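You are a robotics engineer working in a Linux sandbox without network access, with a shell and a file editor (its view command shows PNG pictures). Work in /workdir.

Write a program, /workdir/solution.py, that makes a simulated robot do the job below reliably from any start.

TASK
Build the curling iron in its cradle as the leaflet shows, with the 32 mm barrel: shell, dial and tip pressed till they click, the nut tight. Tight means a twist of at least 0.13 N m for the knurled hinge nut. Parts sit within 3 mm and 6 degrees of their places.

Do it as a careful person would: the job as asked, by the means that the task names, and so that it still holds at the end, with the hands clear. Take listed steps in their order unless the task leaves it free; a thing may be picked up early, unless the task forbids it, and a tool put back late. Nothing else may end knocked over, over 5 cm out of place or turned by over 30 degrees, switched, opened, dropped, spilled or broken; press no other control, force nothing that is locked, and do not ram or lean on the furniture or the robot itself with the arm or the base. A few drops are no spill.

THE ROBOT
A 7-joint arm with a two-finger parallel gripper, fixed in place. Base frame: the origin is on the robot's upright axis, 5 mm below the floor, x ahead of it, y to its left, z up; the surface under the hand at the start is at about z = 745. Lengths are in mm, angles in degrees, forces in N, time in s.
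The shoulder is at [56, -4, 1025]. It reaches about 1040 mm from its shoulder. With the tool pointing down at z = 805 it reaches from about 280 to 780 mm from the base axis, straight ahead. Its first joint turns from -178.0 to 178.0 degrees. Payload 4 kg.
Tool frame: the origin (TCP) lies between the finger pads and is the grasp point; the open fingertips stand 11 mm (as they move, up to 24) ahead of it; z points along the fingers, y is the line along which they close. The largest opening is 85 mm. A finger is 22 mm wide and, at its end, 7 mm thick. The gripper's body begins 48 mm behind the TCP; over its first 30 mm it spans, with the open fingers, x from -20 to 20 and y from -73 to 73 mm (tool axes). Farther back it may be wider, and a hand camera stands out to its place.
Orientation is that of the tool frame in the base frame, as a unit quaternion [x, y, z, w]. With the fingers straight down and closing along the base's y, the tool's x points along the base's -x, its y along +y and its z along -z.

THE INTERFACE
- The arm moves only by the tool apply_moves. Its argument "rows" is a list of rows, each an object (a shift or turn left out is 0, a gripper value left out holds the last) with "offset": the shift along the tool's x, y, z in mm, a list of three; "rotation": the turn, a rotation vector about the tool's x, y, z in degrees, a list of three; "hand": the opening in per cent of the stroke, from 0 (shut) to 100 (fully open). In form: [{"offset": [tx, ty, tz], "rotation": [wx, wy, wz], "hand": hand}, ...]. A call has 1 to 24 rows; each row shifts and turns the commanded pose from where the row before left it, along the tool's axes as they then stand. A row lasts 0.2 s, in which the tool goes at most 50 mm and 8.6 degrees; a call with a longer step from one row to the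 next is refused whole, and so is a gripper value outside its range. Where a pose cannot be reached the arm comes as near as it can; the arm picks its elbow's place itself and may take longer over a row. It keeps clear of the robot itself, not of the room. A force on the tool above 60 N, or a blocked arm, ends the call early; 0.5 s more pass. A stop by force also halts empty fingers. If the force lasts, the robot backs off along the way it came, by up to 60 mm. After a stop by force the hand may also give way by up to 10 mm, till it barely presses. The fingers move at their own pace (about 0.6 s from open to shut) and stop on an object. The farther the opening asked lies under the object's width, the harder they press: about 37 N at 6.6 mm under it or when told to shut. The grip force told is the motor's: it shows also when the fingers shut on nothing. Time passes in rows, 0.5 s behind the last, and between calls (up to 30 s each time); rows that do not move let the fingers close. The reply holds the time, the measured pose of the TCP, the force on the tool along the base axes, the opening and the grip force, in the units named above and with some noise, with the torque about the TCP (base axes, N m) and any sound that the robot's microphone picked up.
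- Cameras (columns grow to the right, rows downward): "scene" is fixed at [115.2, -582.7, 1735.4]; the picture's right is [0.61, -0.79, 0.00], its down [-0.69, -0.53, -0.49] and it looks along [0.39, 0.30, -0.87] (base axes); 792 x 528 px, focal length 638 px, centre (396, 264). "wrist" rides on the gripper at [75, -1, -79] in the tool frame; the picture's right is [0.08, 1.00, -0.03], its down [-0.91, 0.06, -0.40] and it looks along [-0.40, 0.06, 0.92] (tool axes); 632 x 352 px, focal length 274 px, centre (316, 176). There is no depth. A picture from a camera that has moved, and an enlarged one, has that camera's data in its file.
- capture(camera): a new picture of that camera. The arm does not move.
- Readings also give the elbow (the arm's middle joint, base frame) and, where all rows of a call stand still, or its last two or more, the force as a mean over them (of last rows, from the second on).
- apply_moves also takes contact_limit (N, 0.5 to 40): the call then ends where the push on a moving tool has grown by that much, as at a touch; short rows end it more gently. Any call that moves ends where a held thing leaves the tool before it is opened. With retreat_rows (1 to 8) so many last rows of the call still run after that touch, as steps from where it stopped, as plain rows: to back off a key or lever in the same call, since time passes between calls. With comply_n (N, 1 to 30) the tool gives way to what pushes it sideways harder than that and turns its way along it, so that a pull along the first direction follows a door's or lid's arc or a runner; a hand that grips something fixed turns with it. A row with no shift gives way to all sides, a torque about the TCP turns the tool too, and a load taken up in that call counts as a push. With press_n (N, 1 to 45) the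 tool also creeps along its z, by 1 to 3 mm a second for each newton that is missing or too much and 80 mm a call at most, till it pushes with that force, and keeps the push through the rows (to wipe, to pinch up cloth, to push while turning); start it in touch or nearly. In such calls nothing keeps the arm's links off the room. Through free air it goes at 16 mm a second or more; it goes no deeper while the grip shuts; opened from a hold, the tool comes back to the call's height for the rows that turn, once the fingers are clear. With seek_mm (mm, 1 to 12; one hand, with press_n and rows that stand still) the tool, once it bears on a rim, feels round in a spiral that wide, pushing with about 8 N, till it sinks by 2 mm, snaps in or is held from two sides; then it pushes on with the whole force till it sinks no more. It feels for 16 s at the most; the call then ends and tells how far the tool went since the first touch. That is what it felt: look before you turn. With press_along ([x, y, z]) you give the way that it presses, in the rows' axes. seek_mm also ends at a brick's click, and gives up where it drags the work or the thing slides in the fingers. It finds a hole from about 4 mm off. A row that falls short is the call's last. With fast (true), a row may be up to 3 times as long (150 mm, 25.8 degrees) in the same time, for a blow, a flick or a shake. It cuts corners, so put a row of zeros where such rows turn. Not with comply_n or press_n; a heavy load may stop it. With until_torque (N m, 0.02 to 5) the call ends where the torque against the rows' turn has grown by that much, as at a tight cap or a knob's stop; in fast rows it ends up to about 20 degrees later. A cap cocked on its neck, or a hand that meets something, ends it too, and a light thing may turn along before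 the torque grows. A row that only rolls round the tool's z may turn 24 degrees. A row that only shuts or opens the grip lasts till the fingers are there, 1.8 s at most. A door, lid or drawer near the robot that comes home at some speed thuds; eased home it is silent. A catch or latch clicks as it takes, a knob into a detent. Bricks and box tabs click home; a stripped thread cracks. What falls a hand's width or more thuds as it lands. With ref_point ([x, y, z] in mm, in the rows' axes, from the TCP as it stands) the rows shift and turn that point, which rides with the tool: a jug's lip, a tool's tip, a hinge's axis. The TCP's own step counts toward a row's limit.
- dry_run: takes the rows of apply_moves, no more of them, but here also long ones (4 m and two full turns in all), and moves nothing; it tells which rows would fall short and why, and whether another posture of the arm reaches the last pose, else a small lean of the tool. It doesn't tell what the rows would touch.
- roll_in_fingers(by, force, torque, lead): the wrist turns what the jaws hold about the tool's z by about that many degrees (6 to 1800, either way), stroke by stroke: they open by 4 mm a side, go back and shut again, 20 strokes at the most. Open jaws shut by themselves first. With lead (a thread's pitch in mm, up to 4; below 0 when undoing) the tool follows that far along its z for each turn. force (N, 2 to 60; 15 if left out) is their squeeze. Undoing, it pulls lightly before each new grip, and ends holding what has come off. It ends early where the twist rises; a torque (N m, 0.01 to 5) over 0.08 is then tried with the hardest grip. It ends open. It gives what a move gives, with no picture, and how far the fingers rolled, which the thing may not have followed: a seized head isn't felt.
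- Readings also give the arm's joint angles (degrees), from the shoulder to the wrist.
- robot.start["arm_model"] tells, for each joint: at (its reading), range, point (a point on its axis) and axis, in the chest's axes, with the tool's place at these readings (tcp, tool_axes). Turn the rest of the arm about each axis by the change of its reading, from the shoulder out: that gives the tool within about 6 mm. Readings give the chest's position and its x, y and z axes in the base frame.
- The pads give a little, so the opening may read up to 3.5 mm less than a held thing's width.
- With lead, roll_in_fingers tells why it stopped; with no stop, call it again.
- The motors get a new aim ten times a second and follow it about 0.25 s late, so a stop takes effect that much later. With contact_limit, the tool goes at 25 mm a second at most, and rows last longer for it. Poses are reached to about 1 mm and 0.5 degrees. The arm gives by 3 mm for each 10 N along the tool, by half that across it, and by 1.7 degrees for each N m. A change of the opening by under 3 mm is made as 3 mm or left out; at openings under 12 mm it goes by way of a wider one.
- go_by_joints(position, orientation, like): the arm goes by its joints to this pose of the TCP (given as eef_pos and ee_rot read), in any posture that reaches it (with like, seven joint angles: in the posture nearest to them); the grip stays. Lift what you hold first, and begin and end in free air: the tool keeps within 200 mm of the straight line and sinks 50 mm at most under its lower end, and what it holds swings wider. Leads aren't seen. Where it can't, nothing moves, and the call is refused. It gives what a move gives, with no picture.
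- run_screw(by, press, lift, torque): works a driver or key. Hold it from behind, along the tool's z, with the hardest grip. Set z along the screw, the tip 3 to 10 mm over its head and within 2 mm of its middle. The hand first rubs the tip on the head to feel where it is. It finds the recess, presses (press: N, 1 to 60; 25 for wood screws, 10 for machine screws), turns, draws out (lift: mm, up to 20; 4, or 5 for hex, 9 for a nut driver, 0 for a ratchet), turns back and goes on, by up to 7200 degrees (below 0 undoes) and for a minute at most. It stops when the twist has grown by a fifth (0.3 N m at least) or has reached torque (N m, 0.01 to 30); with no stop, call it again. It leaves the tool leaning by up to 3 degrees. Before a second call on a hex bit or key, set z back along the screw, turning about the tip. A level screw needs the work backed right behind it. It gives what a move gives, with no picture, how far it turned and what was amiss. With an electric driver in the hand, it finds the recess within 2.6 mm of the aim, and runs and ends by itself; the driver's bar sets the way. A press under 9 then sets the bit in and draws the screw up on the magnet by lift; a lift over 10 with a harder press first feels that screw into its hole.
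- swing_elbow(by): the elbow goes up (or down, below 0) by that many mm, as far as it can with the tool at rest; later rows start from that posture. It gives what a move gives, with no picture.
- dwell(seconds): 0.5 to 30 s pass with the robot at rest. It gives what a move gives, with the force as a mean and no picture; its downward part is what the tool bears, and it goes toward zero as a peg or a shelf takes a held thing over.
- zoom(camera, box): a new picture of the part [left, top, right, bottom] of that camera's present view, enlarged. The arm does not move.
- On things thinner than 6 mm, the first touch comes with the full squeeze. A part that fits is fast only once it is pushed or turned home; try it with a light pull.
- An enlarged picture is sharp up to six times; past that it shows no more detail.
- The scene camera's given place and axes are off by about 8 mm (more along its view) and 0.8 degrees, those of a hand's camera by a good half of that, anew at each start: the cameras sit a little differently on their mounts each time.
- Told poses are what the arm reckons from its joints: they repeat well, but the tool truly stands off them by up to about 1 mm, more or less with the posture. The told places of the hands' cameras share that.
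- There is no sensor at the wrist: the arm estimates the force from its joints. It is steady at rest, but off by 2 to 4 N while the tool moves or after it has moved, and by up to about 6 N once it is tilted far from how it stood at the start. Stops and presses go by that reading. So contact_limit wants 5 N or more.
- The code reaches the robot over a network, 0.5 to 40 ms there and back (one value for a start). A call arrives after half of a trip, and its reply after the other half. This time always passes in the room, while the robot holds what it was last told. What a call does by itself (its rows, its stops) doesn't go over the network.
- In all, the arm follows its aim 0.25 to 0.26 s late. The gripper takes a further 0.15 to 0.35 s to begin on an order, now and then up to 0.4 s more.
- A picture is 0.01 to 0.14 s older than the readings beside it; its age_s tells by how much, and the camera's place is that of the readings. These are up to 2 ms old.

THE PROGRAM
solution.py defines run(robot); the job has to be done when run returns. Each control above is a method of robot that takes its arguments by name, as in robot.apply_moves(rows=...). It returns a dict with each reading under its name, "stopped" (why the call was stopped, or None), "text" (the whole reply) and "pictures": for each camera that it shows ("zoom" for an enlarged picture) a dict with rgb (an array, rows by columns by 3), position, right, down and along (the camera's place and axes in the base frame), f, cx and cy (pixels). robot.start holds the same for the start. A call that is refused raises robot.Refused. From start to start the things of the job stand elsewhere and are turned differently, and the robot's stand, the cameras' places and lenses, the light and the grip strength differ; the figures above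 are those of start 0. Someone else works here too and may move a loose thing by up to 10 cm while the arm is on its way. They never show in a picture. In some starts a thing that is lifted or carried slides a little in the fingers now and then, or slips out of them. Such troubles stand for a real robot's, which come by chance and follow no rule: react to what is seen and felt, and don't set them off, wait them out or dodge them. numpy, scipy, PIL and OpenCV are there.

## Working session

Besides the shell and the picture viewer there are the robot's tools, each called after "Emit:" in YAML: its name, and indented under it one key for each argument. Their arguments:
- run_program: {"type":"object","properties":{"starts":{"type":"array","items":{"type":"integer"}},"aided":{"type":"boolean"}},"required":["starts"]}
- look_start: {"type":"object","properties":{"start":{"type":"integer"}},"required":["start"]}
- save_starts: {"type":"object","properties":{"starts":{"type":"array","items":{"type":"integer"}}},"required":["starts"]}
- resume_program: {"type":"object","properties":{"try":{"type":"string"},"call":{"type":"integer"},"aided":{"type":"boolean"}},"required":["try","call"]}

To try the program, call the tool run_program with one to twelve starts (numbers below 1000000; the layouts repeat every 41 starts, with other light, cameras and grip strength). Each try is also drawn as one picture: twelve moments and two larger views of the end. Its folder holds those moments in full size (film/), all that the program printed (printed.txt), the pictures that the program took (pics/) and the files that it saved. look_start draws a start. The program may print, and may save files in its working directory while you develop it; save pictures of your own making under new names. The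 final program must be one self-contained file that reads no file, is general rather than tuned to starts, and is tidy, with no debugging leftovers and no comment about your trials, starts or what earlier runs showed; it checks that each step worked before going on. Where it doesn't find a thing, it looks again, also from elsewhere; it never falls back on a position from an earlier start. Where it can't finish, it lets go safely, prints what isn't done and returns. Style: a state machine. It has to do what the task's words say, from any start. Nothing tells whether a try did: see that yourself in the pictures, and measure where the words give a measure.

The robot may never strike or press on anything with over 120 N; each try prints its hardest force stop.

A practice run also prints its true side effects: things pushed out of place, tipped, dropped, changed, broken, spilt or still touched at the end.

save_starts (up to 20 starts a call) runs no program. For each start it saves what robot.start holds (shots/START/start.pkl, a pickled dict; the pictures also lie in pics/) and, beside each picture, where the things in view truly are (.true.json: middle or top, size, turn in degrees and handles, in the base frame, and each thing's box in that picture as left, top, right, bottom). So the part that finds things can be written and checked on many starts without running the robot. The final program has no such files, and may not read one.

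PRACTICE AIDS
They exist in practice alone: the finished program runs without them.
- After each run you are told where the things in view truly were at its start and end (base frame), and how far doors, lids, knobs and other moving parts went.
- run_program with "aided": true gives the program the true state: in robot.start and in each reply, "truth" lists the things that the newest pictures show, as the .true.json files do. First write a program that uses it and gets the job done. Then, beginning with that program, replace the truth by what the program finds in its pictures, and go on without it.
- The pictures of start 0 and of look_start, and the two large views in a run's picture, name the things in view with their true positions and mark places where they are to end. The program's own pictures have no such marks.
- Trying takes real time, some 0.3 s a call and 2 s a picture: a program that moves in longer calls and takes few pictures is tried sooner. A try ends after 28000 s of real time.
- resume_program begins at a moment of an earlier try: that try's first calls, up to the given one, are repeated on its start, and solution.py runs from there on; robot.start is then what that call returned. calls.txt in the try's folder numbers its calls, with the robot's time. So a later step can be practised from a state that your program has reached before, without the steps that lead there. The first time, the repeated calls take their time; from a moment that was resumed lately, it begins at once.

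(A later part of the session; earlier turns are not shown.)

View /workdir/runs/078_start40/film.png

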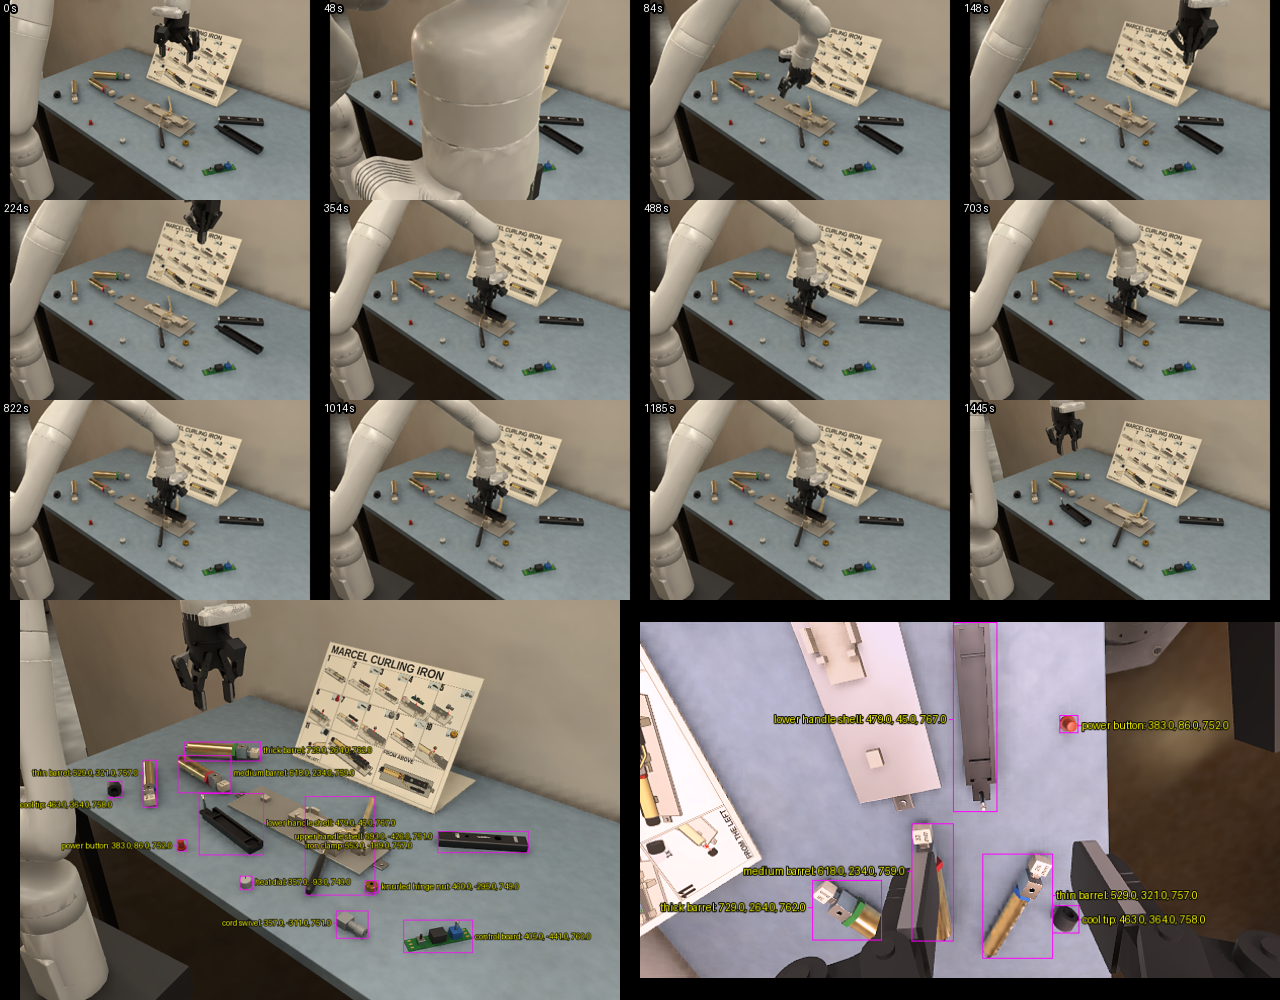

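```bash
cd /workdir; cat src/plan.py src/find.py; cat tmp/q68.py; cat tmp/v.py
```

```text
# ---------------------------------------------------------------- planning

# A grasp, in the part's frame: the tool's pose, the fingers' gap on the part and before it, whether the part can be
# put in with it, how far the closing fingers may turn it, and what is to point up when it is put back on the table.
Grasp = namedtuple('Grasp', 'tool width opening final askew lands', defaults=(False, 0, Z))


def backed(T, distance):
    """A tool pose drawn back along the fingers."""
    return T @ flat(z=-distance)


def tool_at(grip, yaw, pitch, roll, opening):
    """The tool's pose with the pads at the grip's point and no corner of a fingertip below it."""
    T = down((*grip.point[:2], 0), yaw, pitch, roll) @ flat(z=10 - fingertips(grip.width))
    corners = list(product((-11, 11), (-opening / 2 - 7, opening / 2 + 7), [fingertips(grip.width)]))
    return raised(T, grip.point[2] - apply(T, corners)[:, 2].min())


@lru_cache(None)
def grasps_of(part):
    """All ways to take a part, with their cost, the best first."""
    options = []
    for rank, grip in enumerate([*part.grips, *part.handles]):
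        leans = product((0, 10, 20, 30, 40, 50, -10, -20), (0, -6, 6, -20, 20))
        for (turn, yaw), (pitch, roll), spare in product(enumerate(grip.yaws), leans, (14, 8)):
            askew = 0 if grip.yaws is ANY else (yaw + 45) % 90 - 45
            opening = min(85, round(grip.width + spare + 1.1 * abs(askew)))
            final = rank < len(part.grips) and not pitch and not roll
            cost = (4 * rank + .2 * turn + (14 - spare) + 60 * (not final)
                    + max(pitch, -2 * pitch) + roll ** 2 / 2 + abs(askew))
            options.append((cost, Grasp(tool_at(grip, yaw, pitch, roll, opening), grip.width, opening, final, askew)))
    return sorted(options, key=lambda option: option[0])


@lru_cache(None)
def turning_grasps(part, up):
    """Ways to take a part that lies with this direction up, so that it can be put down nearer to upright.

    The hand leans to one side as it takes the part and to the other as it lets go, with its fingertips just
    clear of the table both times. The last resort is not to turn the part, only to bring it to a better place.
    """
    up, hull, options = np.array(up) / norm(up), part.shape.hull, []
    axes = [np.cross(up, Z) / norm(up[:2])] if up[2] > -.9 else [X, -X]
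    if abs(up @ part.axis) > .9:
        axes = [rot(yaw * up) @ across(up)[0] for yaw in range(0, 360, 30)]
    swings, spares = [(*swing, 0, 0) for swing in part.swings], (8,) if part.waist else (14, 6)
    swings += product([0], [0], [0], (0, 25, -25)) if part.waist else product((0, 25, -25), [0], (0, 90), (0, 7, -7))
    for (rank, (lean, turn, yaw, aside)), axis, side, spare in product(enumerate(swings), axes, (1, -1), spares):
        axis = rot(yaw * up) @ axis
        back, lands = rot(lean * axis) @ up, rot(turn * axis) @ up
        closing = side * (np.cross(axis, back) if part.waist else axis)
        R = np.c_[np.cross(back, closing), closing, -back]
        middle, width = part.waist or ((hull.min(0) + hull.max(0)) / 2, np.ptp(hull @ closing))
        middle, opening = middle + aside * R[:, 0], round(width + spare)
        corners = np.array(list(product((-11, 11), (-opening / 2 - 7, opening / 2 + 7), [0]))) @ R.T + middle
        ways = np.array([up, lands])
        room = (corners @ ways.T).min(0) - (hull @ ways.T).min(0) - (2, .5)
        if part.waist or not turn:
            shift = back * min(room / (ways @ back))
        else:
            shift = np.linalg.pinv(ways) @ room
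        grasp = Grasp(backed(pose(middle - shift, R), fingertips(width)), width, opening, lands=lands)
        blind = not part.waist and R[:, 0] @ up > 0     # the camera would not see which end of it is the top
        options.append((2 * rank + 100 * (not turn) + 9 * blind, grasp))
    return sorted(options, key=lambda option: option[0])


def between(a, A, b, B):
    """How far two shapes at their poses are apart, at least."""
    return min(a.distance(apply(inv(A) @ B, b.cloud)).min(), b.distance(apply(inv(B) @ A, a.cloud)).min())


class Bench:
    """Where the things stand, and where there is room between them."""

    def __init__(self, kinematics):
        self.kinematics = kinematics
        self.table = 740.
        self.at = {COLUMN: pose(kinematics.column + self.table * Z)}
        self.outline = None

    def others(self, *skip):
        return [(thing.shape, T) for thing, T in self.at.items() if thing not in skip]

    def room(self, shape, T, *skip):
        """How far a shape at this pose is from the nearest thing, at least."""
        room = 60.
        mine = apply(T, shape.hull)
        for thing, K in self.at.items():
            local, hull = apply(inv(K), mine), thing.shape.hull
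            apart = np.maximum(local.min(0) - hull.max(0), hull.min(0) - local.max(0)).max()
            if thing not in skip and apart - thing.margin < room:
                room = min(room, between(shape, T, thing.shape, K) - thing.margin)
        return room

    def off_lane(self, thing, T):
        """How far a thing at this pose is from the lane, beyond the cradle's end, in which the tip is put on."""
        seat = self.at[CRADLE] @ pose(np.sum([LOWER.seat, BARREL.seat, TIP.seat], 0))
        grasp = grasps_of(TIP)[0][1]
        load = (TIP.shape, np.eye(4)), (hand_shape(grasp.opening - 6), grasp.tool)
        return min(between(thing.shape, T, shape, seat @ flat(x) @ K) for shape, K in load for x in (0, -TIP.entry))

    def reaches(self, *poses, barely=False):
        """Whether the arm gets to all these poses, with ease or barely, and with its forearm clear of the leaflet."""
        for T in poses:
            joints = self.kinematics.joints(T)
            if joints is None or self.kinematics.spare(joints) < -3 * barely:
                return False
            points = self.kinematics.forward(joints)[1]
            forearm = np.linspace(points[3], points[5], 8)
            if LEAFLET in self.at:
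                if LEAFLET.shape.distance(apply(inv(self.at[LEAFLET]), forearm)).min() < 75 - 10 * barely:
                    return False
        return True

    def grasp(self, part, T, limit=np.inf, drawback=lambda grasp: 0):
        """The best way to take a part at this pose, or None. The drawback adds to the cost of each."""
        best, elsewhere = None, self.at.get(part)
        self.at[part] = T
        options = grasps_of(part) if tilt(T) < 50 else []
        if tilt(T) > 20:
            options = sorted(options + turning_grasps(part, tuple(T[2, :3].round(2))), key=lambda option: option[0])
        for cost, grasp in options:
            if cost >= limit:
                break
            G, hand = T @ grasp.tool, hand_shape(grasp.opening)
            radius, _, _, spin, _, _ = self.kinematics.polar(G)
            if not 235 < radius < 735 or abs(spin) > 165 or apply(G, hand.hull)[:, 2].min() < self.table + 1:
                continue
            way = [backed(G, distance) for distance in (0, 15, 35, 60, 90)]
            room = min(self.room(hand, S) for S in way)
            cost += 8 * max(0, 6 - room)
            if -7.5 < room < 1.5:       # at a pinch, the hand may pass closer by the leaflet
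                room = min(room + 7, *(self.room(hand, S, LEAFLET) for S in way))
            cost += 200 * max(0, 1.5 - room) + drawback(grasp)
            if (room > -.5 and cost < limit and self.room(hand, raised(G, 80), part) > 3
                    and self.reaches(G, backed(G, 90), raised(G, 90))):
                best, limit = grasp, cost
        self.at.pop(part) if elsewhere is None else self.at.update({part: elsewhere})
        return best

    def free_place(self, part, held, tool, grasp):
        """A pose on the table, near by, where the held part can be put down and then taken in a better way."""
        now, k = tool @ held, self.kinematics
        upright = grasp.lands[2] > .5
        put = part.resting(now[:3, :3], grasp.lands)
        rest = part.resting(put[:3, :3], Z) if upright else put
        options = []
        for radius, azimuth, turn in product(range(330, 680, 30), range(-110, 70, 4), range(-150, 151, 30)):
            yaw = azimuth - heading(now[:3, 3] - k.column) + turn
            place = flat(*(k.column + radius * rot(azimuth * Z)[:, 0])[:2], self.table, yaw)
            options.append((norm((place @ put - now)[:2, 3]) + abs(turn), place))
        options.sort(key=lambda option: option[0])
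        for (room, anyhow), (_, place) in product(((30, False), (12, False), (12, True)), options):
            T, G = place @ put, place @ put @ inv(held)
            if (self.room(part.shape, T) > room and self.room(hand_shape(grasp.opening), G) > room / 2
                    and inland(self.outline, apply(T, part.shape.hull)) > room + 15
                    and self.reaches(G, raised(G, 90), backed(G, 60))
                    and (anyhow or not k.stretches_wrist(k.arc(tool, G), tool))
                    and self.grasp(part, place @ rest, limit=15 if upright else 60)):
                return T
        raise Trouble('no free place on the table')

    def route(self, A, B, load):
        """A way from A to B, as low as is safe, in two legs: up and across, and down.

        The load lists (shape, pose in the tool frame).
        """
        k = self.kinematics
        points = np.vstack([apply(T, shape.hull) for shape, T in load])

        def over(T, height):
            return raised(T, max(0, self.table + height - apply(T, points)[:, 2].min()))

        def drawn_in(T, radius, swing):
            _, azimuth, *rest = k.polar(T)
            return k.from_polar([radius, azimuth + swing, *rest])

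        def room(S):
            return min(self.room(shape, S @ T) for shape, T in load)

        detours = product((False, True), (0, -15, 15), (40, 60, 85, 130, 300), (None, 500, 420, 340))
        for anyhow, swing, height, radius in detours:
            stops = [over(A, height), over(B, height)]
            ends = [(max(room(S), 4) - 3, S[:3, 3]) for S in stops]
            if radius:
                stops[1:1] = [drawn_in(T, radius, swing) for T in stops]
            across = [T for P, Q in zip(stops, stops[1:]) for T in k.arc(P, Q)]
            clear = (room(S) > min(14, *(least + .05 * norm(S[:3, 3] - end) for least, end in ends))
                     for S in [stops[0], *across])
            if self.reaches(*stops, barely=True) and all(clear) and (anyhow or not k.stretches_wrist(across, A, B)):
                return k.arc(A, stops[0]) + across, k.arc(stops[-1], B)
        raise Trouble('no free way')


# ---------------------------------------------------------------- finding things on the table

BLACK, RED, BRASS, GREEN, BLUE, GREY = range(6)


def colours(rgb, span):
    """How much each pixel looks like each of the six colours; black is what is dark and narrower than the span."""
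    r, g, b = np.log(rgb + 12).transpose(2, 0, 1)
    light = np.maximum(np.maximum(r, g), b)
    tint = light - np.minimum(np.minimum(r, g), b)
    dark = cv2.morphologyEx(light, cv2.MORPH_CLOSE, np.ones((span, span))) - light
    signs = [np.minimum(dark - .4, .6 - tint), r - g - .2, np.minimum(g - b - .1, .2 + r - g),
             np.minimum(g - r - .15, g - b), np.minimum(b - r - .3, b - g - .1), np.minimum(.45 - tint, .8 - dark)]
    return np.clip(np.stack(signs) * 4, 0, 1)


def table_outline(shots, cradle):
    """The outline of the table's top: of the largest patch that has the colour seen round the cradle."""
    x, y = np.meshgrid(np.arange(-400, 1200, 10.), np.arange(-1200, 900, 10.))
    ground = np.c_[x.ravel(), y.ravel(), np.full(x.size, cradle[2, 3])]
    weights = np.array([shot.shows(ground) / norm(ground - shot.cam[:3, 3]) ** 4 for shot in shots])[..., None]
    seen = np.array([shot.sample(shot.project(ground.reshape(*x.shape, 3)), 2).reshape(-1, 3) for shot in shots])
    r, g, b = np.log((weights * seen).sum(0) / (weights.sum(0) + 1e-20) + 12).T
    tint = np.c_[r - g, b - g, g / 5]
    near = abs(CRADLE.shape.distance(apply(inv(cradle), ground)) - 40) < 30
    alike = np.uint8(norm(tint - np.median(tint[near], 0)) < .11).reshape(x.shape)
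    patches = cv2.connectedComponents(cv2.morphologyEx(alike, cv2.MORPH_OPEN, np.ones((3, 3))))[1].ravel()
    return cv2.convexHull(np.float32(ground[patches == np.bincount(patches[patches > 0]).argmax(), :2]))


class Chart:
    """What a set of shots shows over a part of the table: colours and level edges, height by height."""

    CELL = 2        # mm
    RIM = 50        # cells of blank margin round a layer
    SPAN = 440      # how far from its camera a shot is used

    def __init__(self, shots, table, outline, corner, size):
        self.shots, self.table, self.outline, self.corner = shots, table, outline, np.array(corner, float)
        self.cells = tuple(int(s / self.CELL) for s in size)
        self.views, self.layers = [self._from_above(shot) for shot in shots], {}

    def _from_above(self, shot):
        """The colours, edges and weight that a shot gives to the table round its camera, as whole numbers."""
        eye = shot.cam[:3, 3]
        x, y = np.meshgrid(*[np.arange(-self.SPAN, self.SPAN, self.CELL)] * 2)
        ground = np.dstack([x + eye[0], y + eye[1], 0 * x + self.table])
        rgb = shot.sample(shot.project(ground), .5)
        slope = [cv2.Sobel(np.log(rgb + 12), -1, i, 1 - i) for i in (1, 0)]
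        edge = np.sum((slope[0] + 1j * slope[1]) ** 2, 2)
        edge /= cv2.dilate(abs(edge), np.ones((3, 3))) + .06
        sparse = ground[2::4, 2::4]
        steep = (eye[2] - self.table) / norm(sparse - eye)
        weight = shot.shows(sparse.reshape(-1, 3)).reshape(steep.shape) * steep ** 3
        weight = cv2.resize(cv2.erode(np.float32(1000 * weight), np.ones((3, 3))), x.shape)
        return eye, [np.int16(channel * weight) for channel in (*colours(rgb, 29), edge.real, edge.imag, 1)]

    def layer(self, height, step):
        """Six colours and eight directions of edges at one height, in per cent and in cells of the step."""
        if (height, step) not in self.layers:
            total = np.zeros((9, *self.cells[::-1]), np.int16)
            for eye, channels in self.views:
                scale = 1 - height / (eye[2] - self.table)
                warp = np.c_[scale * np.eye(2), (eye[:2] - scale * self.SPAN - self.corner) / self.CELL]
                for plane, channel in zip(total, channels):
                    plane += cv2.warpAffine(channel, warp, self.cells)
            k, weight = step // self.CELL, np.float32(total[-1] + 200) / 100
            *tints, real, imag = [cv2.GaussianBlur(c / weight, (0, 0), .55 * k)[::k, ::k] for c in total[:-1]]
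            edges = (k ** .6 * (real * np.cos(a) + imag * np.sin(a)) for a in np.arange(8) * np.pi / 4)
            self.layers[height, step] = [np.pad(np.int8(np.clip(c, -127, 127).round()), self.RIM)
                                         for c in chain(tints, edges)]
        return self.layers[height, step]

    def view_of(self, thing, T):
        """The shot that shows a thing at this pose best."""
        cloud = apply(T, thing.shape.cloud)
        return max(self.shots, key=lambda s: s.shows(cloud, 10).mean() / norm(s.cam[:3, 3] - cloud.mean(0)) ** .5)

    def candidates(self, thing, taken=(), face=np.eye(4), count=7):
        """The likeliest poses of a thing that rests like the face, where no (shape, pose) is taken."""
        eye = 1e5 * face[2, :3]
        P, D = thing.shape.edges(eye)
        P, D, hidden = apply(face, P), D @ face[:3, :3].T, thing.shape.hides(P, eye)
        level = np.flatnonzero((abs(D[:, 2]) < .5) & ~hidden & (P[:, 2] < 100))
        level = level[::max(1, len(level) // 70)]
        radius = norm(P[:, :2]).max()
        step = 2 if radius < 60 else 4 if radius < 200 else 6
        rim = self.RIM
        tints, spots = zip(*thing.colours)
        points = np.vstack([P[level], apply(face, spots)])
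        layers = [self.layer(int(round(z / 3 / step) * 3 * step), step) for z in points[:, 2]]
        ny, nx = np.array(layers[0][0].shape) - 2 * rim
        best, best_yaw = np.zeros((2, ny, nx), np.float32)
        for yaw in np.arange(0, 360, 360 if thing.spins(face) else np.degrees(1.4 * step / radius)):
            bins = 6 + np.round((heading(D[level].T) + 90 + yaw) / 22.5).astype(int) % 8
            cells = np.round(apply(flat(yaw=yaw), points)[:, :2] / step).astype(int) + rim
            sums = np.zeros((2, ny, nx), np.int16)
            for layer, channel, (x, y) in zip(layers, [*bins, *tints], cells):
                sums[int(channel < 6)] += layer[channel][y:y + ny, x:x + nx]
            score = sums[0] / np.float32(100 * len(level)) * (sums[1] / np.float32(100 * len(tints)) + .15)
            best_yaw[score > best] = yaw
            best = np.maximum(best, score)
        if self.outline is not None:
            best *= cv2.fillConvexPoly(0 * best + .4, np.int32((self.outline - self.corner) / step), 1)
        found = []
        while best.max() > .03 and len(found) < count * (1 if any(fit.share > .55 for _, fit in found) else 3):
            y, x = np.unravel_index(best.argmax(), best.shape)
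            T = flat(*self.corner + step * np.array([x, y]), self.table, best_yaw[y, x])
            if not covered(thing, T @ face, taken):
                fit = match(self.shots, thing, [T @ flat(yaw=yaw) @ face for yaw in thing.flips])
                found.append((best[y, x] * fit.share ** 2, fit))
            cv2.circle(best, (int(x), int(y)), 7, -1, -1)
        return [fit.pose for _, fit in sorted(found, key=lambda pair: -pair[0])]


def inland(outline, points):
    """How far these points lie within an outline, at least."""
    return min(cv2.pointPolygonTest(outline, p[:2], True) for p in points)


def covered(thing, T, taken):
    """Whether much of a thing at this pose would lie in or under one of the taken (shape, pose)."""
    cloud = apply(T, thing.shape.cloud)
    cloud = (cloud + np.r_[cloud.mean(0)[:2], cloud[:, 2].min()] * (.1, .1, 2)) / (1.1, 1.1, 3)
    for shape, K in taken:
        local = apply(inv(K), cloud)
        if np.mean(shape.hides(local, 1e4 * K[2, :3]) | (shape.distance(local) < 0)) > .3:
            return True
    return False


def match(shots, thing, poses):
    """The best fit of a thing that rests within a few mm of one of these poses; the first is the likeliest."""
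    shots = [s for s in shots if s.shows(apply(poses[0], thing.shape.cloud)).mean() > .15]
    shots = sorted(shots, key=lambda s: norm((s.cam - poses[0])[:3, 3]) / s.f)[:3]
    fits = []
    for T in poses:
        level = flat(*T[:3, 3], heading(T[:, 0]))
        turn = 0 if thing.spins(T) else 280 / max(16, norm(thing.shape.hull[:, :2]).max())
        T = search(shots, thing.shape, T, (7, 6, 0, 0, 0, turn), level)
        fit = refine(shots, thing.shape, T, (3, 3, .2, 0, 0, turn), level)
        fits.append(fit._replace(share=fit.share * min(1, fit.count / 80)))
    return max(fits, key=lambda fit: .3 * np.log(fit.count * fit.share + 1)
               - (1 - fit.share) * (1 + .15 * (fit is not fits[0]) + .35 * (tilt(fit.pose) > 20)))


def match_perched(shots, thing, T):
    """Fits of a thing that lies about this pose on uneven ground, so that it may lean far."""
    middle, turn, fits = pose(thing.shape.cloud.mean(0)), min(15, 350 / norm(thing.shape.hull).max()), []
    spin = not thing.round
    for roll in range(-45, 46, 15):
        K = moved(T, T @ middle, (0, 0, 0, roll, 0, 0))
        for reach in (1, .5):
            K = search(shots, thing.shape, K, reach * np.array([3, 8, 8, 0, 2 * turn, spin * turn]), K @ middle)
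            fit = refine(shots, thing.shape, K, (5, 5, 5, 9, 5, 5 * spin), K @ middle, widths=(2, 1.2, .6))
            K = fit.pose
        fits.append(fit)
    return fits


def by_pointer(shot, T):
    """The dial's pose, turned so that the dark line on its top points along its -x."""
    angles = np.arange(0, 360, .5)
    rays = np.c_[np.cos(np.radians(angles)), np.sin(np.radians(angles)), 0 * angles]
    points = rays[:, None] * np.linspace(4, 8.5, 12)[:, None] + 14 * Z
    light = shot.sample(shot.project(apply(T, points)), 1).mean((1, 2))
    dip = np.roll(light, 30) + np.roll(light, -30) - 2 * light
    dip = sum(np.roll(dip, k) for k in range(-8, 9))
    line, rough = pointer_shape(), T @ flat(yaw=angles[dip.argmax()] + 180)
    fine = refine([shot], line, rough, (1, 1, 0, 0, 0, 10), widths=(.6, .3, .2)).pose
    return T @ flat(yaw=heading((inv(T) @ fine)[:, 0]))

exec(open('/workdir/tmp/d.py').read())
run=sys.argv[1];f,byc=picfiles(run);a,b=map(int,sys.argv[2:4])
ims=[label(bright(cv2.imread(byc[c]+'.png')[...,::-1]),str(c)) for c in byc if a<=c<=b]
mont(ims[:6],'/workdir/tmp/a.png',2,gain=False)
# v.py run pattern... [run pattern...]: overlays of logged fits
exec(open('/workdir/tmp/d.py').read())
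ims=[]
for a in sys.argv[1:]:
    if re.fullmatch(r'\d\d\d_\d+',a): run=a;L=load_log(run);continue
    if re.fullmatch(r'[\d,]+',a): a='^('+a.replace(',','|')+'):'
    for i,e in enumerate(L):
        key='%d:%s:%s'%(i,e['name'],e['tag'])
        if re.search(a,key):
            for m in e['shots']:
                s=load_shot(run,m);s.hiders+=[(BY[n].shape,K) for n,K in e['hiders']]
                ims.append(label(overlay(s,[(SH[e['name']],e['T'])]),run+' '+key+' %.2f'%e['share']))
print(len(ims));mont(ims[:12],'/workdir/tmp/a.png',3 if len(ims)>4 else 2,gain=False,w=int(os.environ.get('W',0)) or None)
```

```bash
cd /workdir && cat tmp/d.py; cat src/dev.py; sed -n 1,60p runs/078_start40/calls.txt | cut -c1-120; ls runs/078_start40/pics | head -40
```

```text
import sys,os,json,glob; sys.path.insert(0,'/workdir/tmp')
for f in os.environ.get('SRC','head vision models find parts arm plan job').split():
    if os.path.exists(f'/workdir/src/{f}.py'): exec(open(f'/workdir/src/{f}.py').read())
import pickle,time
from mont import mont
np.set_printoptions(precision=2,suppress=True,linewidth=170)
SH=dict(lower=lower_shell_shape(),barrel=barrel_shape(),board=board_shape(),swivel=swivel_shape(),button=button_shape(),upper=upper_shell_shape(),dial=dial_shape(),clamp=clamp_shape(),nut=nut_shape(),tip=tip_shape(),cradle=cradle_shape())
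def wrap(a): return (a+180)%360-180
def xyy(T): return np.r_[T[:3,3],Rotation.from_matrix(T[:3,:3]).as_euler('ZYX',degrees=True)]
def bright(rgb):
    im=np.ascontiguousarray(rgb[...,::-1]); return (np.clip(im/np.percentile(im,99.5),0,1)**0.7*255).astype(np.uint8)
import re
def rundir(n):
    a=str(n).split('_');return glob.glob('/workdir/runs/%03d_'%int(a[0])+('start'+a[1] if len(a)>1 else '*'))[0]
@lru_cache(None)
def picfiles(run):
    d=rundir(run);f=sorted(glob.glob(d+'/pics/*.png'),key=lambda s:int(os.path.basename(s).split('_')[0]))
    f=[x[:-4] for x in f if not os.path.basename(x).startswith('000')]
    calls=[int(l.split()[0]) for l in open(d+'/calls.txt') if l.split()[-1] in('zoom','capture')]
    if os.path.exists(d+'/snaps.pkl'):
        n0=pickle.load(open(d+'/snaps.pkl','rb'))[0]['n'];calls=[c for c in calls if c>n0];f=f[-len(calls):]
    return f,dict(zip(calls,f))
def picture(run,m):
    f,byc=picfiles(run);b=f[m['k']-1] if 'k' in m else byc[m['n']]
    p=json.load(open(b+'.json'));p['rgb']=cv2.imread(b+'.png')[...,::-1];return p
def load_shot(run,m,fix=None):
    s=Shot(picture(run,m),m['fix'] if fix is None else fix,[(hand_shape(round(m['gap'])),m['T'])]);s.meta=m;return s
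def load_log(run): return pickle.load(open(rundir(run)+'/log.pkl','rb'))
def overlay(shot,items,k=1):
    im=cv2.resize(bright(shot.rgb),None,fx=k,fy=k,interpolation=cv2.INTER_CUBIC)
    for shape,T in items:
        e=Edges(shot,shape,T,1,3000)
        if not e.n: continue
        o,w,mm=e.nearest(0,.4)
        for (u,v),oo,ww,good in zip(e.uv,o,w,mm):
            cv2.circle(im,(int(((u+.5)*k-.5)*16),int(((v+.5)*k-.5)*16)),16,(0,255,0) if good else (255,0,255),-1,cv2.LINE_AA,4)
    return im
def label(im,t):
    cv2.putText(im,t,(4,14),0,.5,(0,0,0),3);cv2.putText(im,t,(4,14),0,.5,(0,255,255),1);return im

NAMES={'lower handle shell':('lower',flat(14,0)),'medium barrel':('barrel',flat(yaw=180)@flat(57)),'thin barrel':('thin',flat(yaw=180)@flat(57)),'thick barrel':('thick',flat(yaw=180)@flat(57)),'control board':('board',flat()),'cord swivel':('swivel',flat(-15.5)),'power button':('button',flat()),'iron clamp':('clamp',flat(-23,16.5)),'upper handle shell':('upper',flat()),'heat dial':('dial',flat()),'knurled hinge nut':('nut',flat()),'cool tip':('tip',flat()),'leaflet':('leaflet',flat())}
SH.update(thin=barrel_shape(12.5),thick=barrel_shape(19),leaflet=leaflet_shape())
def survey(s,fix=np.eye(4)):
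    P=pickle.load(open(f'/workdir/data/survey{s}.pkl','rb'));tr={}
    for p in P:
        for t in p['truth'] or []: tr[t['name']]=t
    z=np.median([t['foot_top_z'][0] for n,t in tr.items() if n in NAMES])
    T={NAMES[n][0]:flat(*t['centre'][:2],z,t['yaw'])@NAMES[n][1] for n,t in tr.items() if n in NAMES}
    shots=[Shot(p,fix,[(hand_shape(round(p['gap'])),p['T'])]) for p in P]
    return shots,T,z,tr
TH=dict(lower=LOWER,barrel=BARREL,thin=THIN_BARREL,thick=THICK_BARREL,board=BOARD,swivel=SWIVEL,button=BUTTON,clamp=CLAMP,upper=UPPER,dial=DIAL,nut=NUT,tip=TIP,leaflet=LEAFLET,cradle=CRADLE)
SH.update({t.name:t.shape for t in TH.values()});BY={t.name:t for t in TH.values()};SH.update({'peg '+t.name:t.peg for t in STEPS if t.peg})

def offline(run,state,part,k=0):
    S=[s for s in pickle.load(open(rundir(run)+'/snaps.pkl','rb')) if s['state']==state and part in (s['todo']+['end'])[0]][k]
    class R: pass
    r=R();r.start=dict(S['start']);r.start['pictures']={'wrist':dict(S['start']['pictures']['wrist'],rgb=np.zeros((352,632,3),np.uint8))}
    job=Job(r);by=dict(BY,robot=COLUMN);a=job.arm;a.aim=a.pose=S['aim'];a.camera_fix=S['fix']
    vars(job).update(S['job']);job.todo=[by[n] for n in S['todo']];job.grasp=S['grasp'] and Grasp(*S['grasp'])
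    job.bench.at={by[n]:T for n,T in S['at'].items()};job.bench.table=S['table'];job.bench.outline=S.get("outline")
    if job.grasp: a.reply['finger_gap']=job.grasp.width
    return job

def overview(run):
    """the first survey's shots of a run, with the job as it was after take_stock"""
    L=load_log(run);j=offline(run,'approach','lower');shots=[load_shot(run,m) for m in [e for e in L if e['tag']=='find_cradle'][-1]['shots']]
    j.overview=shots;tr={}
    for e in L[::-1]:
        if e['state'] in('find_cradle','take_stock'):
            for t in e['truth'] or []: tr[t['name']]=t
    j.true={TH[NAMES[n][0]]:flat(*t['centre'][:2],j.bench.table,t['yaw'])@NAMES[n][1] for n,t in tr.items() if n in NAMES}
    return j


# ---- development hooks
import pickle, time, sys, os, traceback
np.set_printoptions(precision=2, suppress=True, linewidth=200)
LOG, LINES, NOW = [], [], {'state': ''}
def say(*a): LINES.append(' '.join(str(x) for x in a))
_print = print
def print(*a):
    say('!!', *a); _print(NOW['job'].arm.n, NOW['job'].todo[0].name if NOW['job'].todo else '', *a)
def xyy(T): return np.r_[T[:3, 3], Rotation.from_matrix(T[:3, :3]).as_euler('ZYX', degrees=True)]
_call, _shot = Arm.call, Arm.shot
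def call(self, name, **a):
    self.n = getattr(self, 'n', 0) + 1
    r = _call(self, name, **a)
    if r.get('truth'): self.truth = r['truth']
    if name not in ('capture', 'zoom'):
        base = 'clock eef_pos ee_rot ft_force moment finger_gap gripper_force joint elbow chest mean joints stopped truth'.split()
        extra = [l for l in r['text'].split('\n') if l.strip() and l.split(':')[0].split()[0] not in base]
        job = NOW['job']; fine = NOW.get('state') in FINE
        if name != 'swing_elbow' and (extra or r['stopped'] or (fine and 'contact_limit' in a) or a.get('rows', [{}])[0].get('hand') == 0 and NOW.get('state') == 'take'):
            e = ''
            if fine: e = 'err %s rot %s' % (job.bench.at[CRADLE][:3, :3].T @ (self.pose - job.goal)[:3, 3], change(job.goal, self.pose, job.bench.at[CRADLE])[3:].round(1))
            say('     ', self.n, name[:5], a.get('contact_limit', ''), e, 'F', r.get('mean force', r['ft_force']), 'gap', r['finger_gap'], (r['stopped'] or '').split(': the force on the tool changed')[0], ' | '.join(extra))
    return r
FINE = ('insert', 'press', 'screw', 'release', 'check', 'lay', 'twist')
def shot(self, box=None):
    s = _shot(self, box)
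    self.k = getattr(self, 'k', 0) + 1
    s.meta = dict(k=self.k, n=self.n, kind='wrist' if box is None else 'zoom', T=self.pose, gap=self.gap, fix=self.camera_fix)
    return s
Arm.call, Arm.shot = call, shot
ALL = [CRADLE, LEAFLET, COLUMN, *PLAINEST_FIRST]
BYSHAPE = {id(t.shape): t for t in ALL}
BYSHAPE.update({id(t.peg): Thing('peg ' + t.name, t.peg) for t in STEPS if t.peg})
def record(tag, shots, thing, T, fit):
    LOG.append(dict(tag=tag, shots=[s.meta for s in shots], name=thing.name, T=fit.pose, T0=T, share=fit.share, part=NOW['job'].todo[0].name if NOW['job'].todo else '', state=NOW['state'],
                    hiders=[(BYSHAPE[id(s)].name, K) for s, K in shots[0].hiders[1:] if id(s) in BYSHAPE] if shots else [], truth=getattr(NOW['job'].arm, 'truth', None)))
    job = NOW['job']; F = T
    if tag == 'sight_held': F = pose(T[:3, 3], job.arm.pose[:3, :3])
    say('   #%d' % (len(LOG) - 1), tag, thing.name, len(shots), '%.2f' % fit.share, change(T, fit.pose, F))
_refine, _match, _calibrate = refine, match, calibrate
def refine(shots, shape, T, *a, **k):
    fit = _refine(shots, shape, T, *a, **k); tag = sys._getframe(1).f_code.co_name
    if tag == '<genexpr>': tag = sys._getframe(2).f_code.co_name
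    if tag == 'from_two_sides': tag = sys._getframe(3).f_code.co_name
    if tag == 'sight_built': T = NOW['job'].seat(BYSHAPE[id(shape)])
    if tag == 'sight_held': T = NOW['job'].arm.pose @ NOW['job'].held
    if tag == 'sight_host': T = NOW['job'].bench.at[NOW['job'].part.host]
    if hasattr(Job, tag) and id(shape) in BYSHAPE: record(tag, shots, BYSHAPE[id(shape)], T, fit)
    return fit
def match(shots, thing, T, *a, **k):
    fit = _match(shots, thing, T, *a, **k); tag = sys._getframe(1).f_code.co_name
    if hasattr(Job, tag): record(tag, shots, thing, T[0], fit)
    return fit
def calibrate(*a):
    r = _calibrate(*a); say('   calib', xyy(r[0])[:4], change(np.eye(4), r[1]), '%.2f' % r[2]); return r
def traced(name):
    inner = getattr(Job, name)
    def state(self):
        NOW['state'] = name; t = time.process_time()
        more = ''
        if name == 'take': more = 'polar %s final %s opening %s width %s' % (self.arm.kinematics.polar(self.goal).round(), self.grasp.final, self.grasp.opening, self.grasp.width)
        say(getattr(self.arm, 'n', 0), 't%.0f cpu%.0f' % (self.arm.reply['clock'], t), name.upper(), self.todo[0].name if self.todo else '', more)
        SNAPS.append(snapshot(self, name))
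        return inner(self)
    state.__name__ = name
    setattr(Job, name, state)
SNAPS = []
def snapshot(job, state):
    d = {k: v for k, v in vars(job).items() if k not in ('arm', 'bench', 'todo', 'overview', 'failed', 'grasp', 'find_cradle', 'faults')}
    return pickle.loads(pickle.dumps(dict(n=getattr(job.arm, 'n', 0), state=state, job=d, todo=[p.name for p in job.todo], grasp=job.grasp and tuple(job.grasp), at={t.name: T for t, T in job.bench.at.items()}, table=job.bench.table,
        outline=job.bench.outline, fix=job.arm.camera_fix, aim=job.arm.aim, mount=job.arm.mount, start=NOW['start'])))
_names = list(vars(Job))
for _n in _names[_names.index('find_cradle'):]:
    if not _n.startswith('_') and _n not in ('sits_well', 'let_go'): traced(_n)
def run(robot):
    S = globals().get('RESUME')
    if S:
        now = robot.start; robot.start = dict(S['start']); robot.start['pictures'] = {'wrist': dict(S['start']['pictures']['wrist'], rgb=np.zeros((352, 632, 3), np.uint8))}
    NOW['start'] = dict(robot.start, truth=None, pictures={'wrist': dict(robot.start['pictures']['wrist'], rgb=None)})
    job = NOW['job'] = Job(robot)
    if S:
        by = {t.name: t for t in ALL}; a = job.arm; a._read(now); a.aim, a.camera_fix, a.n = S['aim'], S['fix'], S['n']
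        vars(job).update(S['job']); job.todo = [by[n] for n in S['todo']]; job.grasp = S['grasp'] and Grasp(*S['grasp'])
        job.bench.at = {by[n]: T for n, T in S['at'].items()}; job.bench.table = S['table']; job.bench.outline = S['outline'] if 'outline' in S else cv2.convexHull(np.float32(np.vstack([np.array(S['covered']) + d for d in ((50, 0), (-50, 0), (0, 50), (0, -50))])))
        job.find_cradle = getattr(job, S['state'])
    global PATIENCE; PATIENCE = 6
    try: job.run()
    except Exception: print(traceback.format_exc()[-900:])
    finally:
        _print('cpu %.0f' % time.process_time())
        pickle.dump(LOG, open('log.pkl', 'wb')); pickle.dump(SNAPS, open('snaps.pkl', 'wb')); open('log.txt', 'w').write('\n'.join(LINES) + '\n')
1 1.2 s apply_moves
2 7.5 s go_by_joints
3 9.2 s apply_moves
4 14.5 s apply_moves
5 15.6 s dwell
6 15.7 s capture
7 17.2 s apply_moves
8 18.3 s dwell
9 18.3 s capture
10 20.7 s apply_moves
11 22.2 s apply_moves
12 23.3 s dwell
13 23.3 s capture
14 24.8 s apply_moves
15 25.9 s dwell
16 26.0 s capture
17 27.5 s apply_moves
18 28.2 s apply_moves
19 29.3 s dwell
20 29.4 s capture
21 30.9 s apply_moves
22 32.0 s dwell
23 32.0 s capture
24 33.6 s apply_moves
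25 34.7 s dwell
26 34.7 s capture
27 36.2 s apply_moves
28 37.4 s dwell
29 37.4 s capture
30 38.9 s apply_moves
31 40.0 s dwell
32 40.0 s capture
33 41.6 s apply_moves
34 42.7 s dwell
35 42.7 s capture
36 44.2 s apply_moves
37 45.4 s dwell
38 45.4 s capture
39 47.0 s apply_moves
40 48.1 s dwell
41 48.1 s capture
42 53.6 s apply_moves
43 59.0 s apply_moves
44 60.2 s apply_moves
45 61.3 s dwell
46 61.3 s capture
47 64.0 s apply_moves
48 65.2 s dwell
49 65.2 s capture
50 68.3 s apply_moves
51 69.5 s dwell
52 69.5 s capture
53 72.6 s apply_moves
54 73.7 s dwell
55 73.7 s capture
56 76.0 s apply_moves
57 77.4 s swing_elbow
58 78.5 s dwell
59 78.5 s capture
60 81.5 s apply_moves
000_scene.json
000_scene.png
000_wrist.json
000_wrist.png
008_wrist.json
008_wrist.png
011_wrist.json
011_wrist.png
016_wrist.json
016_wrist.png
020_wrist.json
020_wrist.png
024_wrist.json
024_wrist.png
028_wrist.json
028_wrist.png
031_wrist.json
031_wrist.png
035_wrist.json
035_wrist.png
038_wrist.json
038_wrist.png
042_wrist.json
042_wrist.png
045_wrist.json
045_wrist.png
049_wrist.json
049_wrist.png
056_wrist.json
056_wrist.png
060_wrist.json
060_wrist.png
063_wrist.json
063_wrist.png
067_wrist.json
067_wrist.png
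072_wrist.json
072_wrist.png
077_wrist.json
077_wrist.png
```

View /workdir/runs/078_start116/film.png

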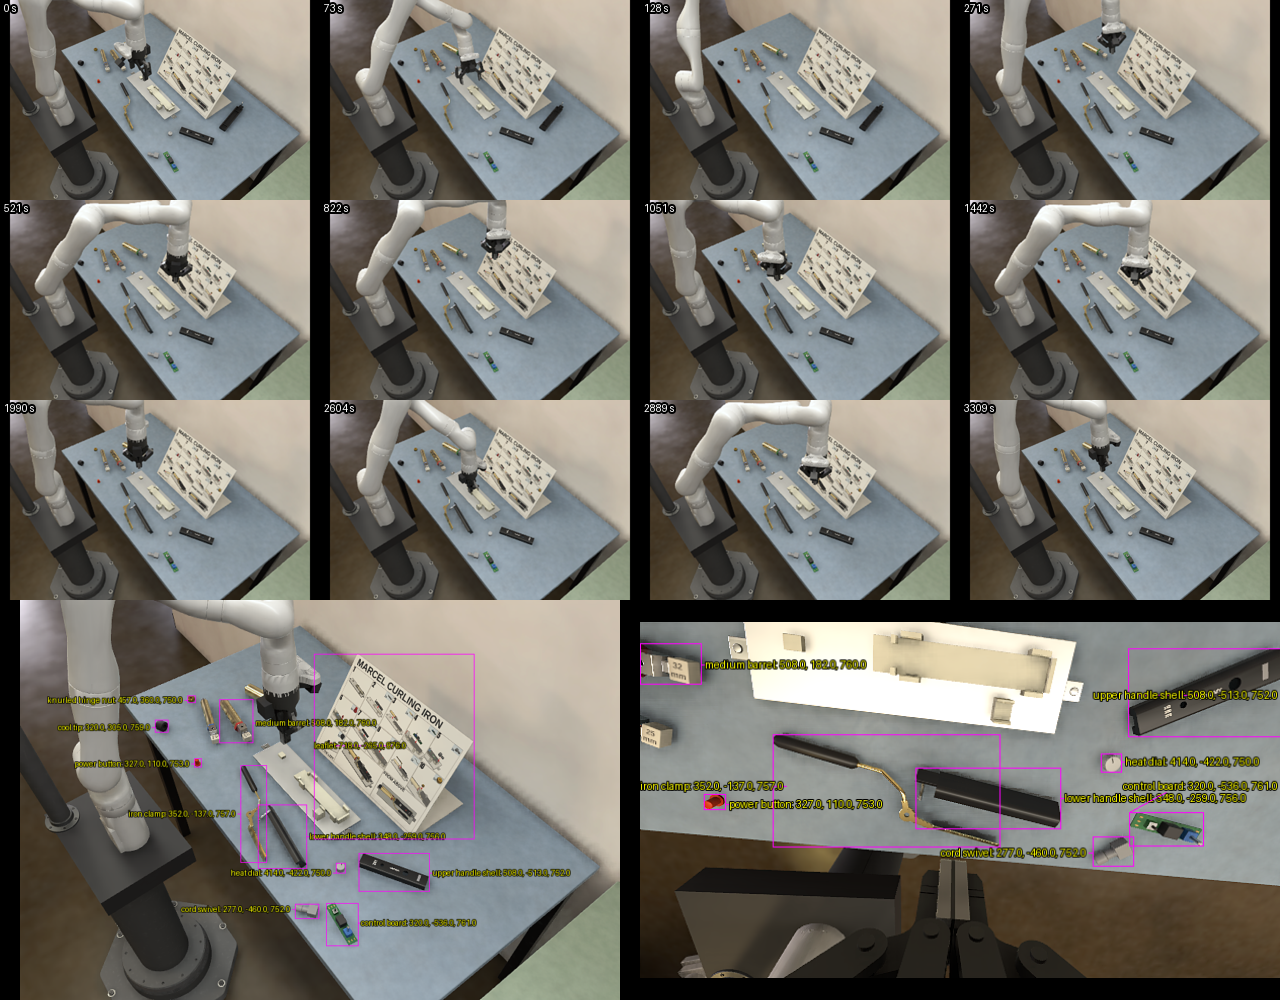

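```bash
cd /workdir && python3 tmp/q68.py 078_40 46 66; cat src/models.py
```

```text
# ---------------------------------------------------------------- the things of the job
# Each stands on its z = 0, with x toward the cord end of the finished iron.

def guide(shape, lo, hi, inner, outer, top, axis=0):
    """A wall on the cradle's plate with a lead-in on its inner side."""
    lead = inner + 1.45 * np.sign(outer - inner)
    shape.prism([(inner, 8), (outer, 8), (outer, top), (lead, top), (inner, top - 3.8)], lo, hi, axis)


def cradle_shape():
    s = Shape(3).box(-170, 199.4, -65.6, 39.4, 0, 8).box(-28.4, 170.2, -18.5, 18.5, 8, 16.8)
    for k in (-1, 1):
        guide(s, 3.6, 25.6, k * 18.35, k * 24.5, 30)
        guide(s, 145.8, 167.6, k * 18.35, k * 24.5, 30)
        guide(s, 114.85, 134.7, k * 9.9 - 44, k * 13.4 - 44, 40.2)
        s.box(-7, -1, k * 12.1, k * 19.9, 16.8, 27.5)
    guide(s, -18.5, 18.5, 170, 176.2, 24.6, axis=1)
    s.box(114.85, 134.7, -53.9, -34.1, 8, 30).box(-125.7, -105.9, -7.75, 7.75, 8, 17)
    for x in (-181, 210.4):
        s.box(x - 11, x + 11, -24.5, -1.7, 0, 3.6).rod((x, -13.1, 3.6), (x, -13.1, 6.6), 4.7)
    return s


def stud(shape):
    return shape.lathe((-102.35, 0, 0), Z, [(5.2, 3), (48.2, 3), (49.2, 2)])


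def dial_shaft(shape):
    return shape.lathe((-29.6, 0, 0), Z, [(16.2, 3), (34.6, 3), (35.6, 2)])


def lower_shell_shape():
    s = Shape().box(-81.15, 81.15, -12.4, 12.4, 0, 8.35)
    for k in (-1, 1):
        s.prism([(k * 12.4, 0), (k * 15.4, 0), (k * 18, 3.3), (k * 18, 17), (k * 12.4, 17)], -85.2, 85.2, 0)
        s.box(k * 85.2, k * 81.15, -7.9, 7.9, 0, 9.3)
        for j in (-1, 1):
            s.box(j * 85.2, j * 81.15, k * 7.9, k * 12.4, 0, 17)
    s.box(-58.7, -56.4, -12.4, 12.4, 8.35, 14.8).box(55.3, 57.6, -12.4, 12.4, 8.35, 14.8)
    s.box(-112.6, -85.2, -10.7, 10.7, 0, 5.2)
    return stud(s)


def barrel_shape(radius=16):
    z = radius + .5
    s = Shape().box(-14, 12.9, -10.9, 10.9, z - 11.7, z + 16.8).ring((0, 0, z + 16.8), Z, 3.6)
    angles, corner = np.arange(6) * np.pi / 3, (radius + .3) / np.sin(np.pi / 3)
    s.prism(np.c_[corner * np.cos(angles), z + corner * np.sin(angles)], -23, -14, 0)
    s.lathe((0, 0, z), X, [(-143.3, radius - 1), (-142.3, radius), (-23, radius)])
    s.lathe((0, 0, z), X, [(-154.4, 7.9), (-143.3, 7.9)])
    return s.box(12.9, 21.9, -5.6, 5.6, z - 6, z + 6).box(21.9, 42.2, -11.7, 11.7, z - 8.2, z + 8.2)


def board_shape():
    s = Shape().box(-54.7, 54.7, -11.8, 11.8, 0, 1.6).box(-10, 13.2, -8.7, 8.7, 1.6, 18.8)
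    dial_shaft(s).box(-38.4, -20.8, -7.85, 7.85, 1.6, 16.2)
    s.box(24.7, 36.3, -5.8, 5.8, 1.6, 11.3).lathe((30.5, 0, 0), Z, [(11.3, 1.85), (19.9, 1.85)])
    for k, y in product((-1, 1), (-7, 0, 7)):
        s.mark(k * 45, k * 50.8, y - 1, y + 1, 2.2)
    return s


def swivel_shape():
    s = Shape(1.2).box(-10.3, 10.3, -11.55, 11.55, 0, 17.6)
    return s.lathe((0, 0, 9.2), X, [(10.3, 6.9), (24.4, 6.9), (26.4, 8.5), (41, 8.5)])


def button_shape():
    return Shape(1).lathe((0, 0, 0), Z, [(0, 9), (2.8, 9), (2.8, 5.9), (18, 5.9), (19, 4.9)]).ring((0, 0, 0), Z, 2.1)


def upper_shell_shape():
    side = [(18, 0), (18, 9.6), (15.8, 14.8), (10.6, 17)]
    s = Shape().prism(side + [(-y, z) for y, z in side[::-1]], -85.1, 85.1, 0, edges=False)
    for k in (-1, 1):
        s.lathe((0, k * 10.6, 9.6), X, [(-85.1, 7.4), (85.1, 7.4)], rims=False)
        s.line((k * 85.1, -10.6, 17), (k * 85.1, 10.6, 17)).line((-85.1, k * 18, 0), (85.1, k * 18, 0))
        for j in (-1, 1):
            s.line(*[(k * 85.1, j * y, z) for y, z in side])
    return s.ring((-30, 0, 17), Z, 4).ring((30, 0, 17), Z, 7).mark(61, 67.2, -9.15, 9.15, 17.4)


def dial_shape():
    return Shape(1).lathe((0, 0, 0), Z, [(0, 10.4), (14, 10.4)]).ring((0, 0, 0), Z, 3.2).ring((0, 0, 0), Z, 3.4)


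def pointer_shape():
    return Shape(.3).box(-9.1, -1.7, -.85, .85, 14, 14.5)


def clamp_shape():
    s = Shape().lathe((0, 0, 0), Z, [(20.8, 10), (25, 10)]).ring((0, 0, 25), Z, 3.45)
    s.lathe((0, -44, 8.5), X, [(78.2, 3.9), (85.5, 8.5), (177.4, 8.5), (183.6, 5.8)])
    wire = [(7, -16.5, 22.9), (13.6, -30.2, 22.7), (47, -44, 8.5), (78.2, -44, 8.5)]
    for a, b in zip(wire, wire[1:]):
        s.rod(a, b, 2.7)
    s.prism([(-8, -1.4), (-39, 5.4), (-39, 11.6), (-8, 8)], 20.8, 25)
    s.box(9, 20.5, -3.6, 3.6, 20.8, 25, at=flat(yaw=-66.6))
    arc = np.radians(np.linspace(-10.5, 63.6, 5))
    outer, inner = (np.c_[r * np.cos(arc), 3.5 + r * np.sin(arc)] for r in (18.8, 17.3))
    for i in range(4):
        s.prism([outer[i], outer[i + 1], inner[i + 1], inner[i]], -137.3, -23.8, 0, edges=False)
    for x in (-137.3, -23.8):
        s.line(*[(x, *p) for p in outer])
    for p in (outer[0], outer[-1], inner[0], inner[-1]):
        s.line((-137.3, *p), (-23.8, *p))
    return s


def nut_shape():
    s = Shape(1).lathe((0, 0, 0), Z, [(4.6, 11), (14, 10.65)]).ring((0, 0, 14), Z, 3.1)
    return s.lathe((0, 0, 0), Z, [(0, 7), (4.6, 7)]).ring((0, 0, 0), Z, 3.1)


def tip_shape():
    s = Shape(1).lathe((0, 0, 15.75), X, [(-12.9, 11.6), (-7.4, 15.75), (12.9, 15.75)], rims=False)
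    for x, radius in ((-12.9, 11.6), (12.9, 15.75), (12.9, 8.35)):
        s.ring((x, 0, 15.75), X, radius)
    return s


def leaflet_shape():
    s = Shape(8).prism([(-96.5, 0), (97, 0), (55, 265)], -210, 210, 0, edges=False)
    return s.line((-210, 55, 265), (-210, -96.5, 1), (210, -96.5, 1), (210, 55, 265), (-210, 55, 265))


def fingertips(gap):
    """How far the fingertips stand ahead of the TCP at this opening."""
    return np.interp(gap, (13, 25, 42, 59, 85), (24.3, 23.6, 21.5, 18.3, 11.3))


@lru_cache(None)
def hand_shape(gap):
    """The fingers with their linkage and the gripper's body, in the tool frame."""
    s, tip, g = Shape(), fingertips(gap), gap / 2
    for k in (-1, 1):
        s.box(-11.5, 11.5, k * (g - .6), k * (g + 6.7), tip - 37.5, tip + .3, edges=False)
        s.box(-7.5, 7.5, k * (g + 6), k * (g + 13), tip - 46, tip - 8, edges=False)
        knuckle = [(g, tip - 43), (g + 13, tip - 43), (24, -85), (4, -85)]
        link = [(g + 13, tip - 45), (g + 28, tip - 45), (58 + .35 * g, tip - 78), (58 + .35 * g, -95), (30, -95)]
        for outline, half in ((knuckle, 19.5), (link, 13.5)):
            s.prism([(k * y, z) for y, z in outline], -half, half, 0, edges=False)
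    s.box(40, 104, -22, 22, -125, -90, edges=False).box(40, 95, -48, 48, -185, -135, edges=False)
    return s.box(-20, 20, -38, 38, -80, -48, edges=False).box(-40, 40, -45, 45, -350, -78, edges=False)
```

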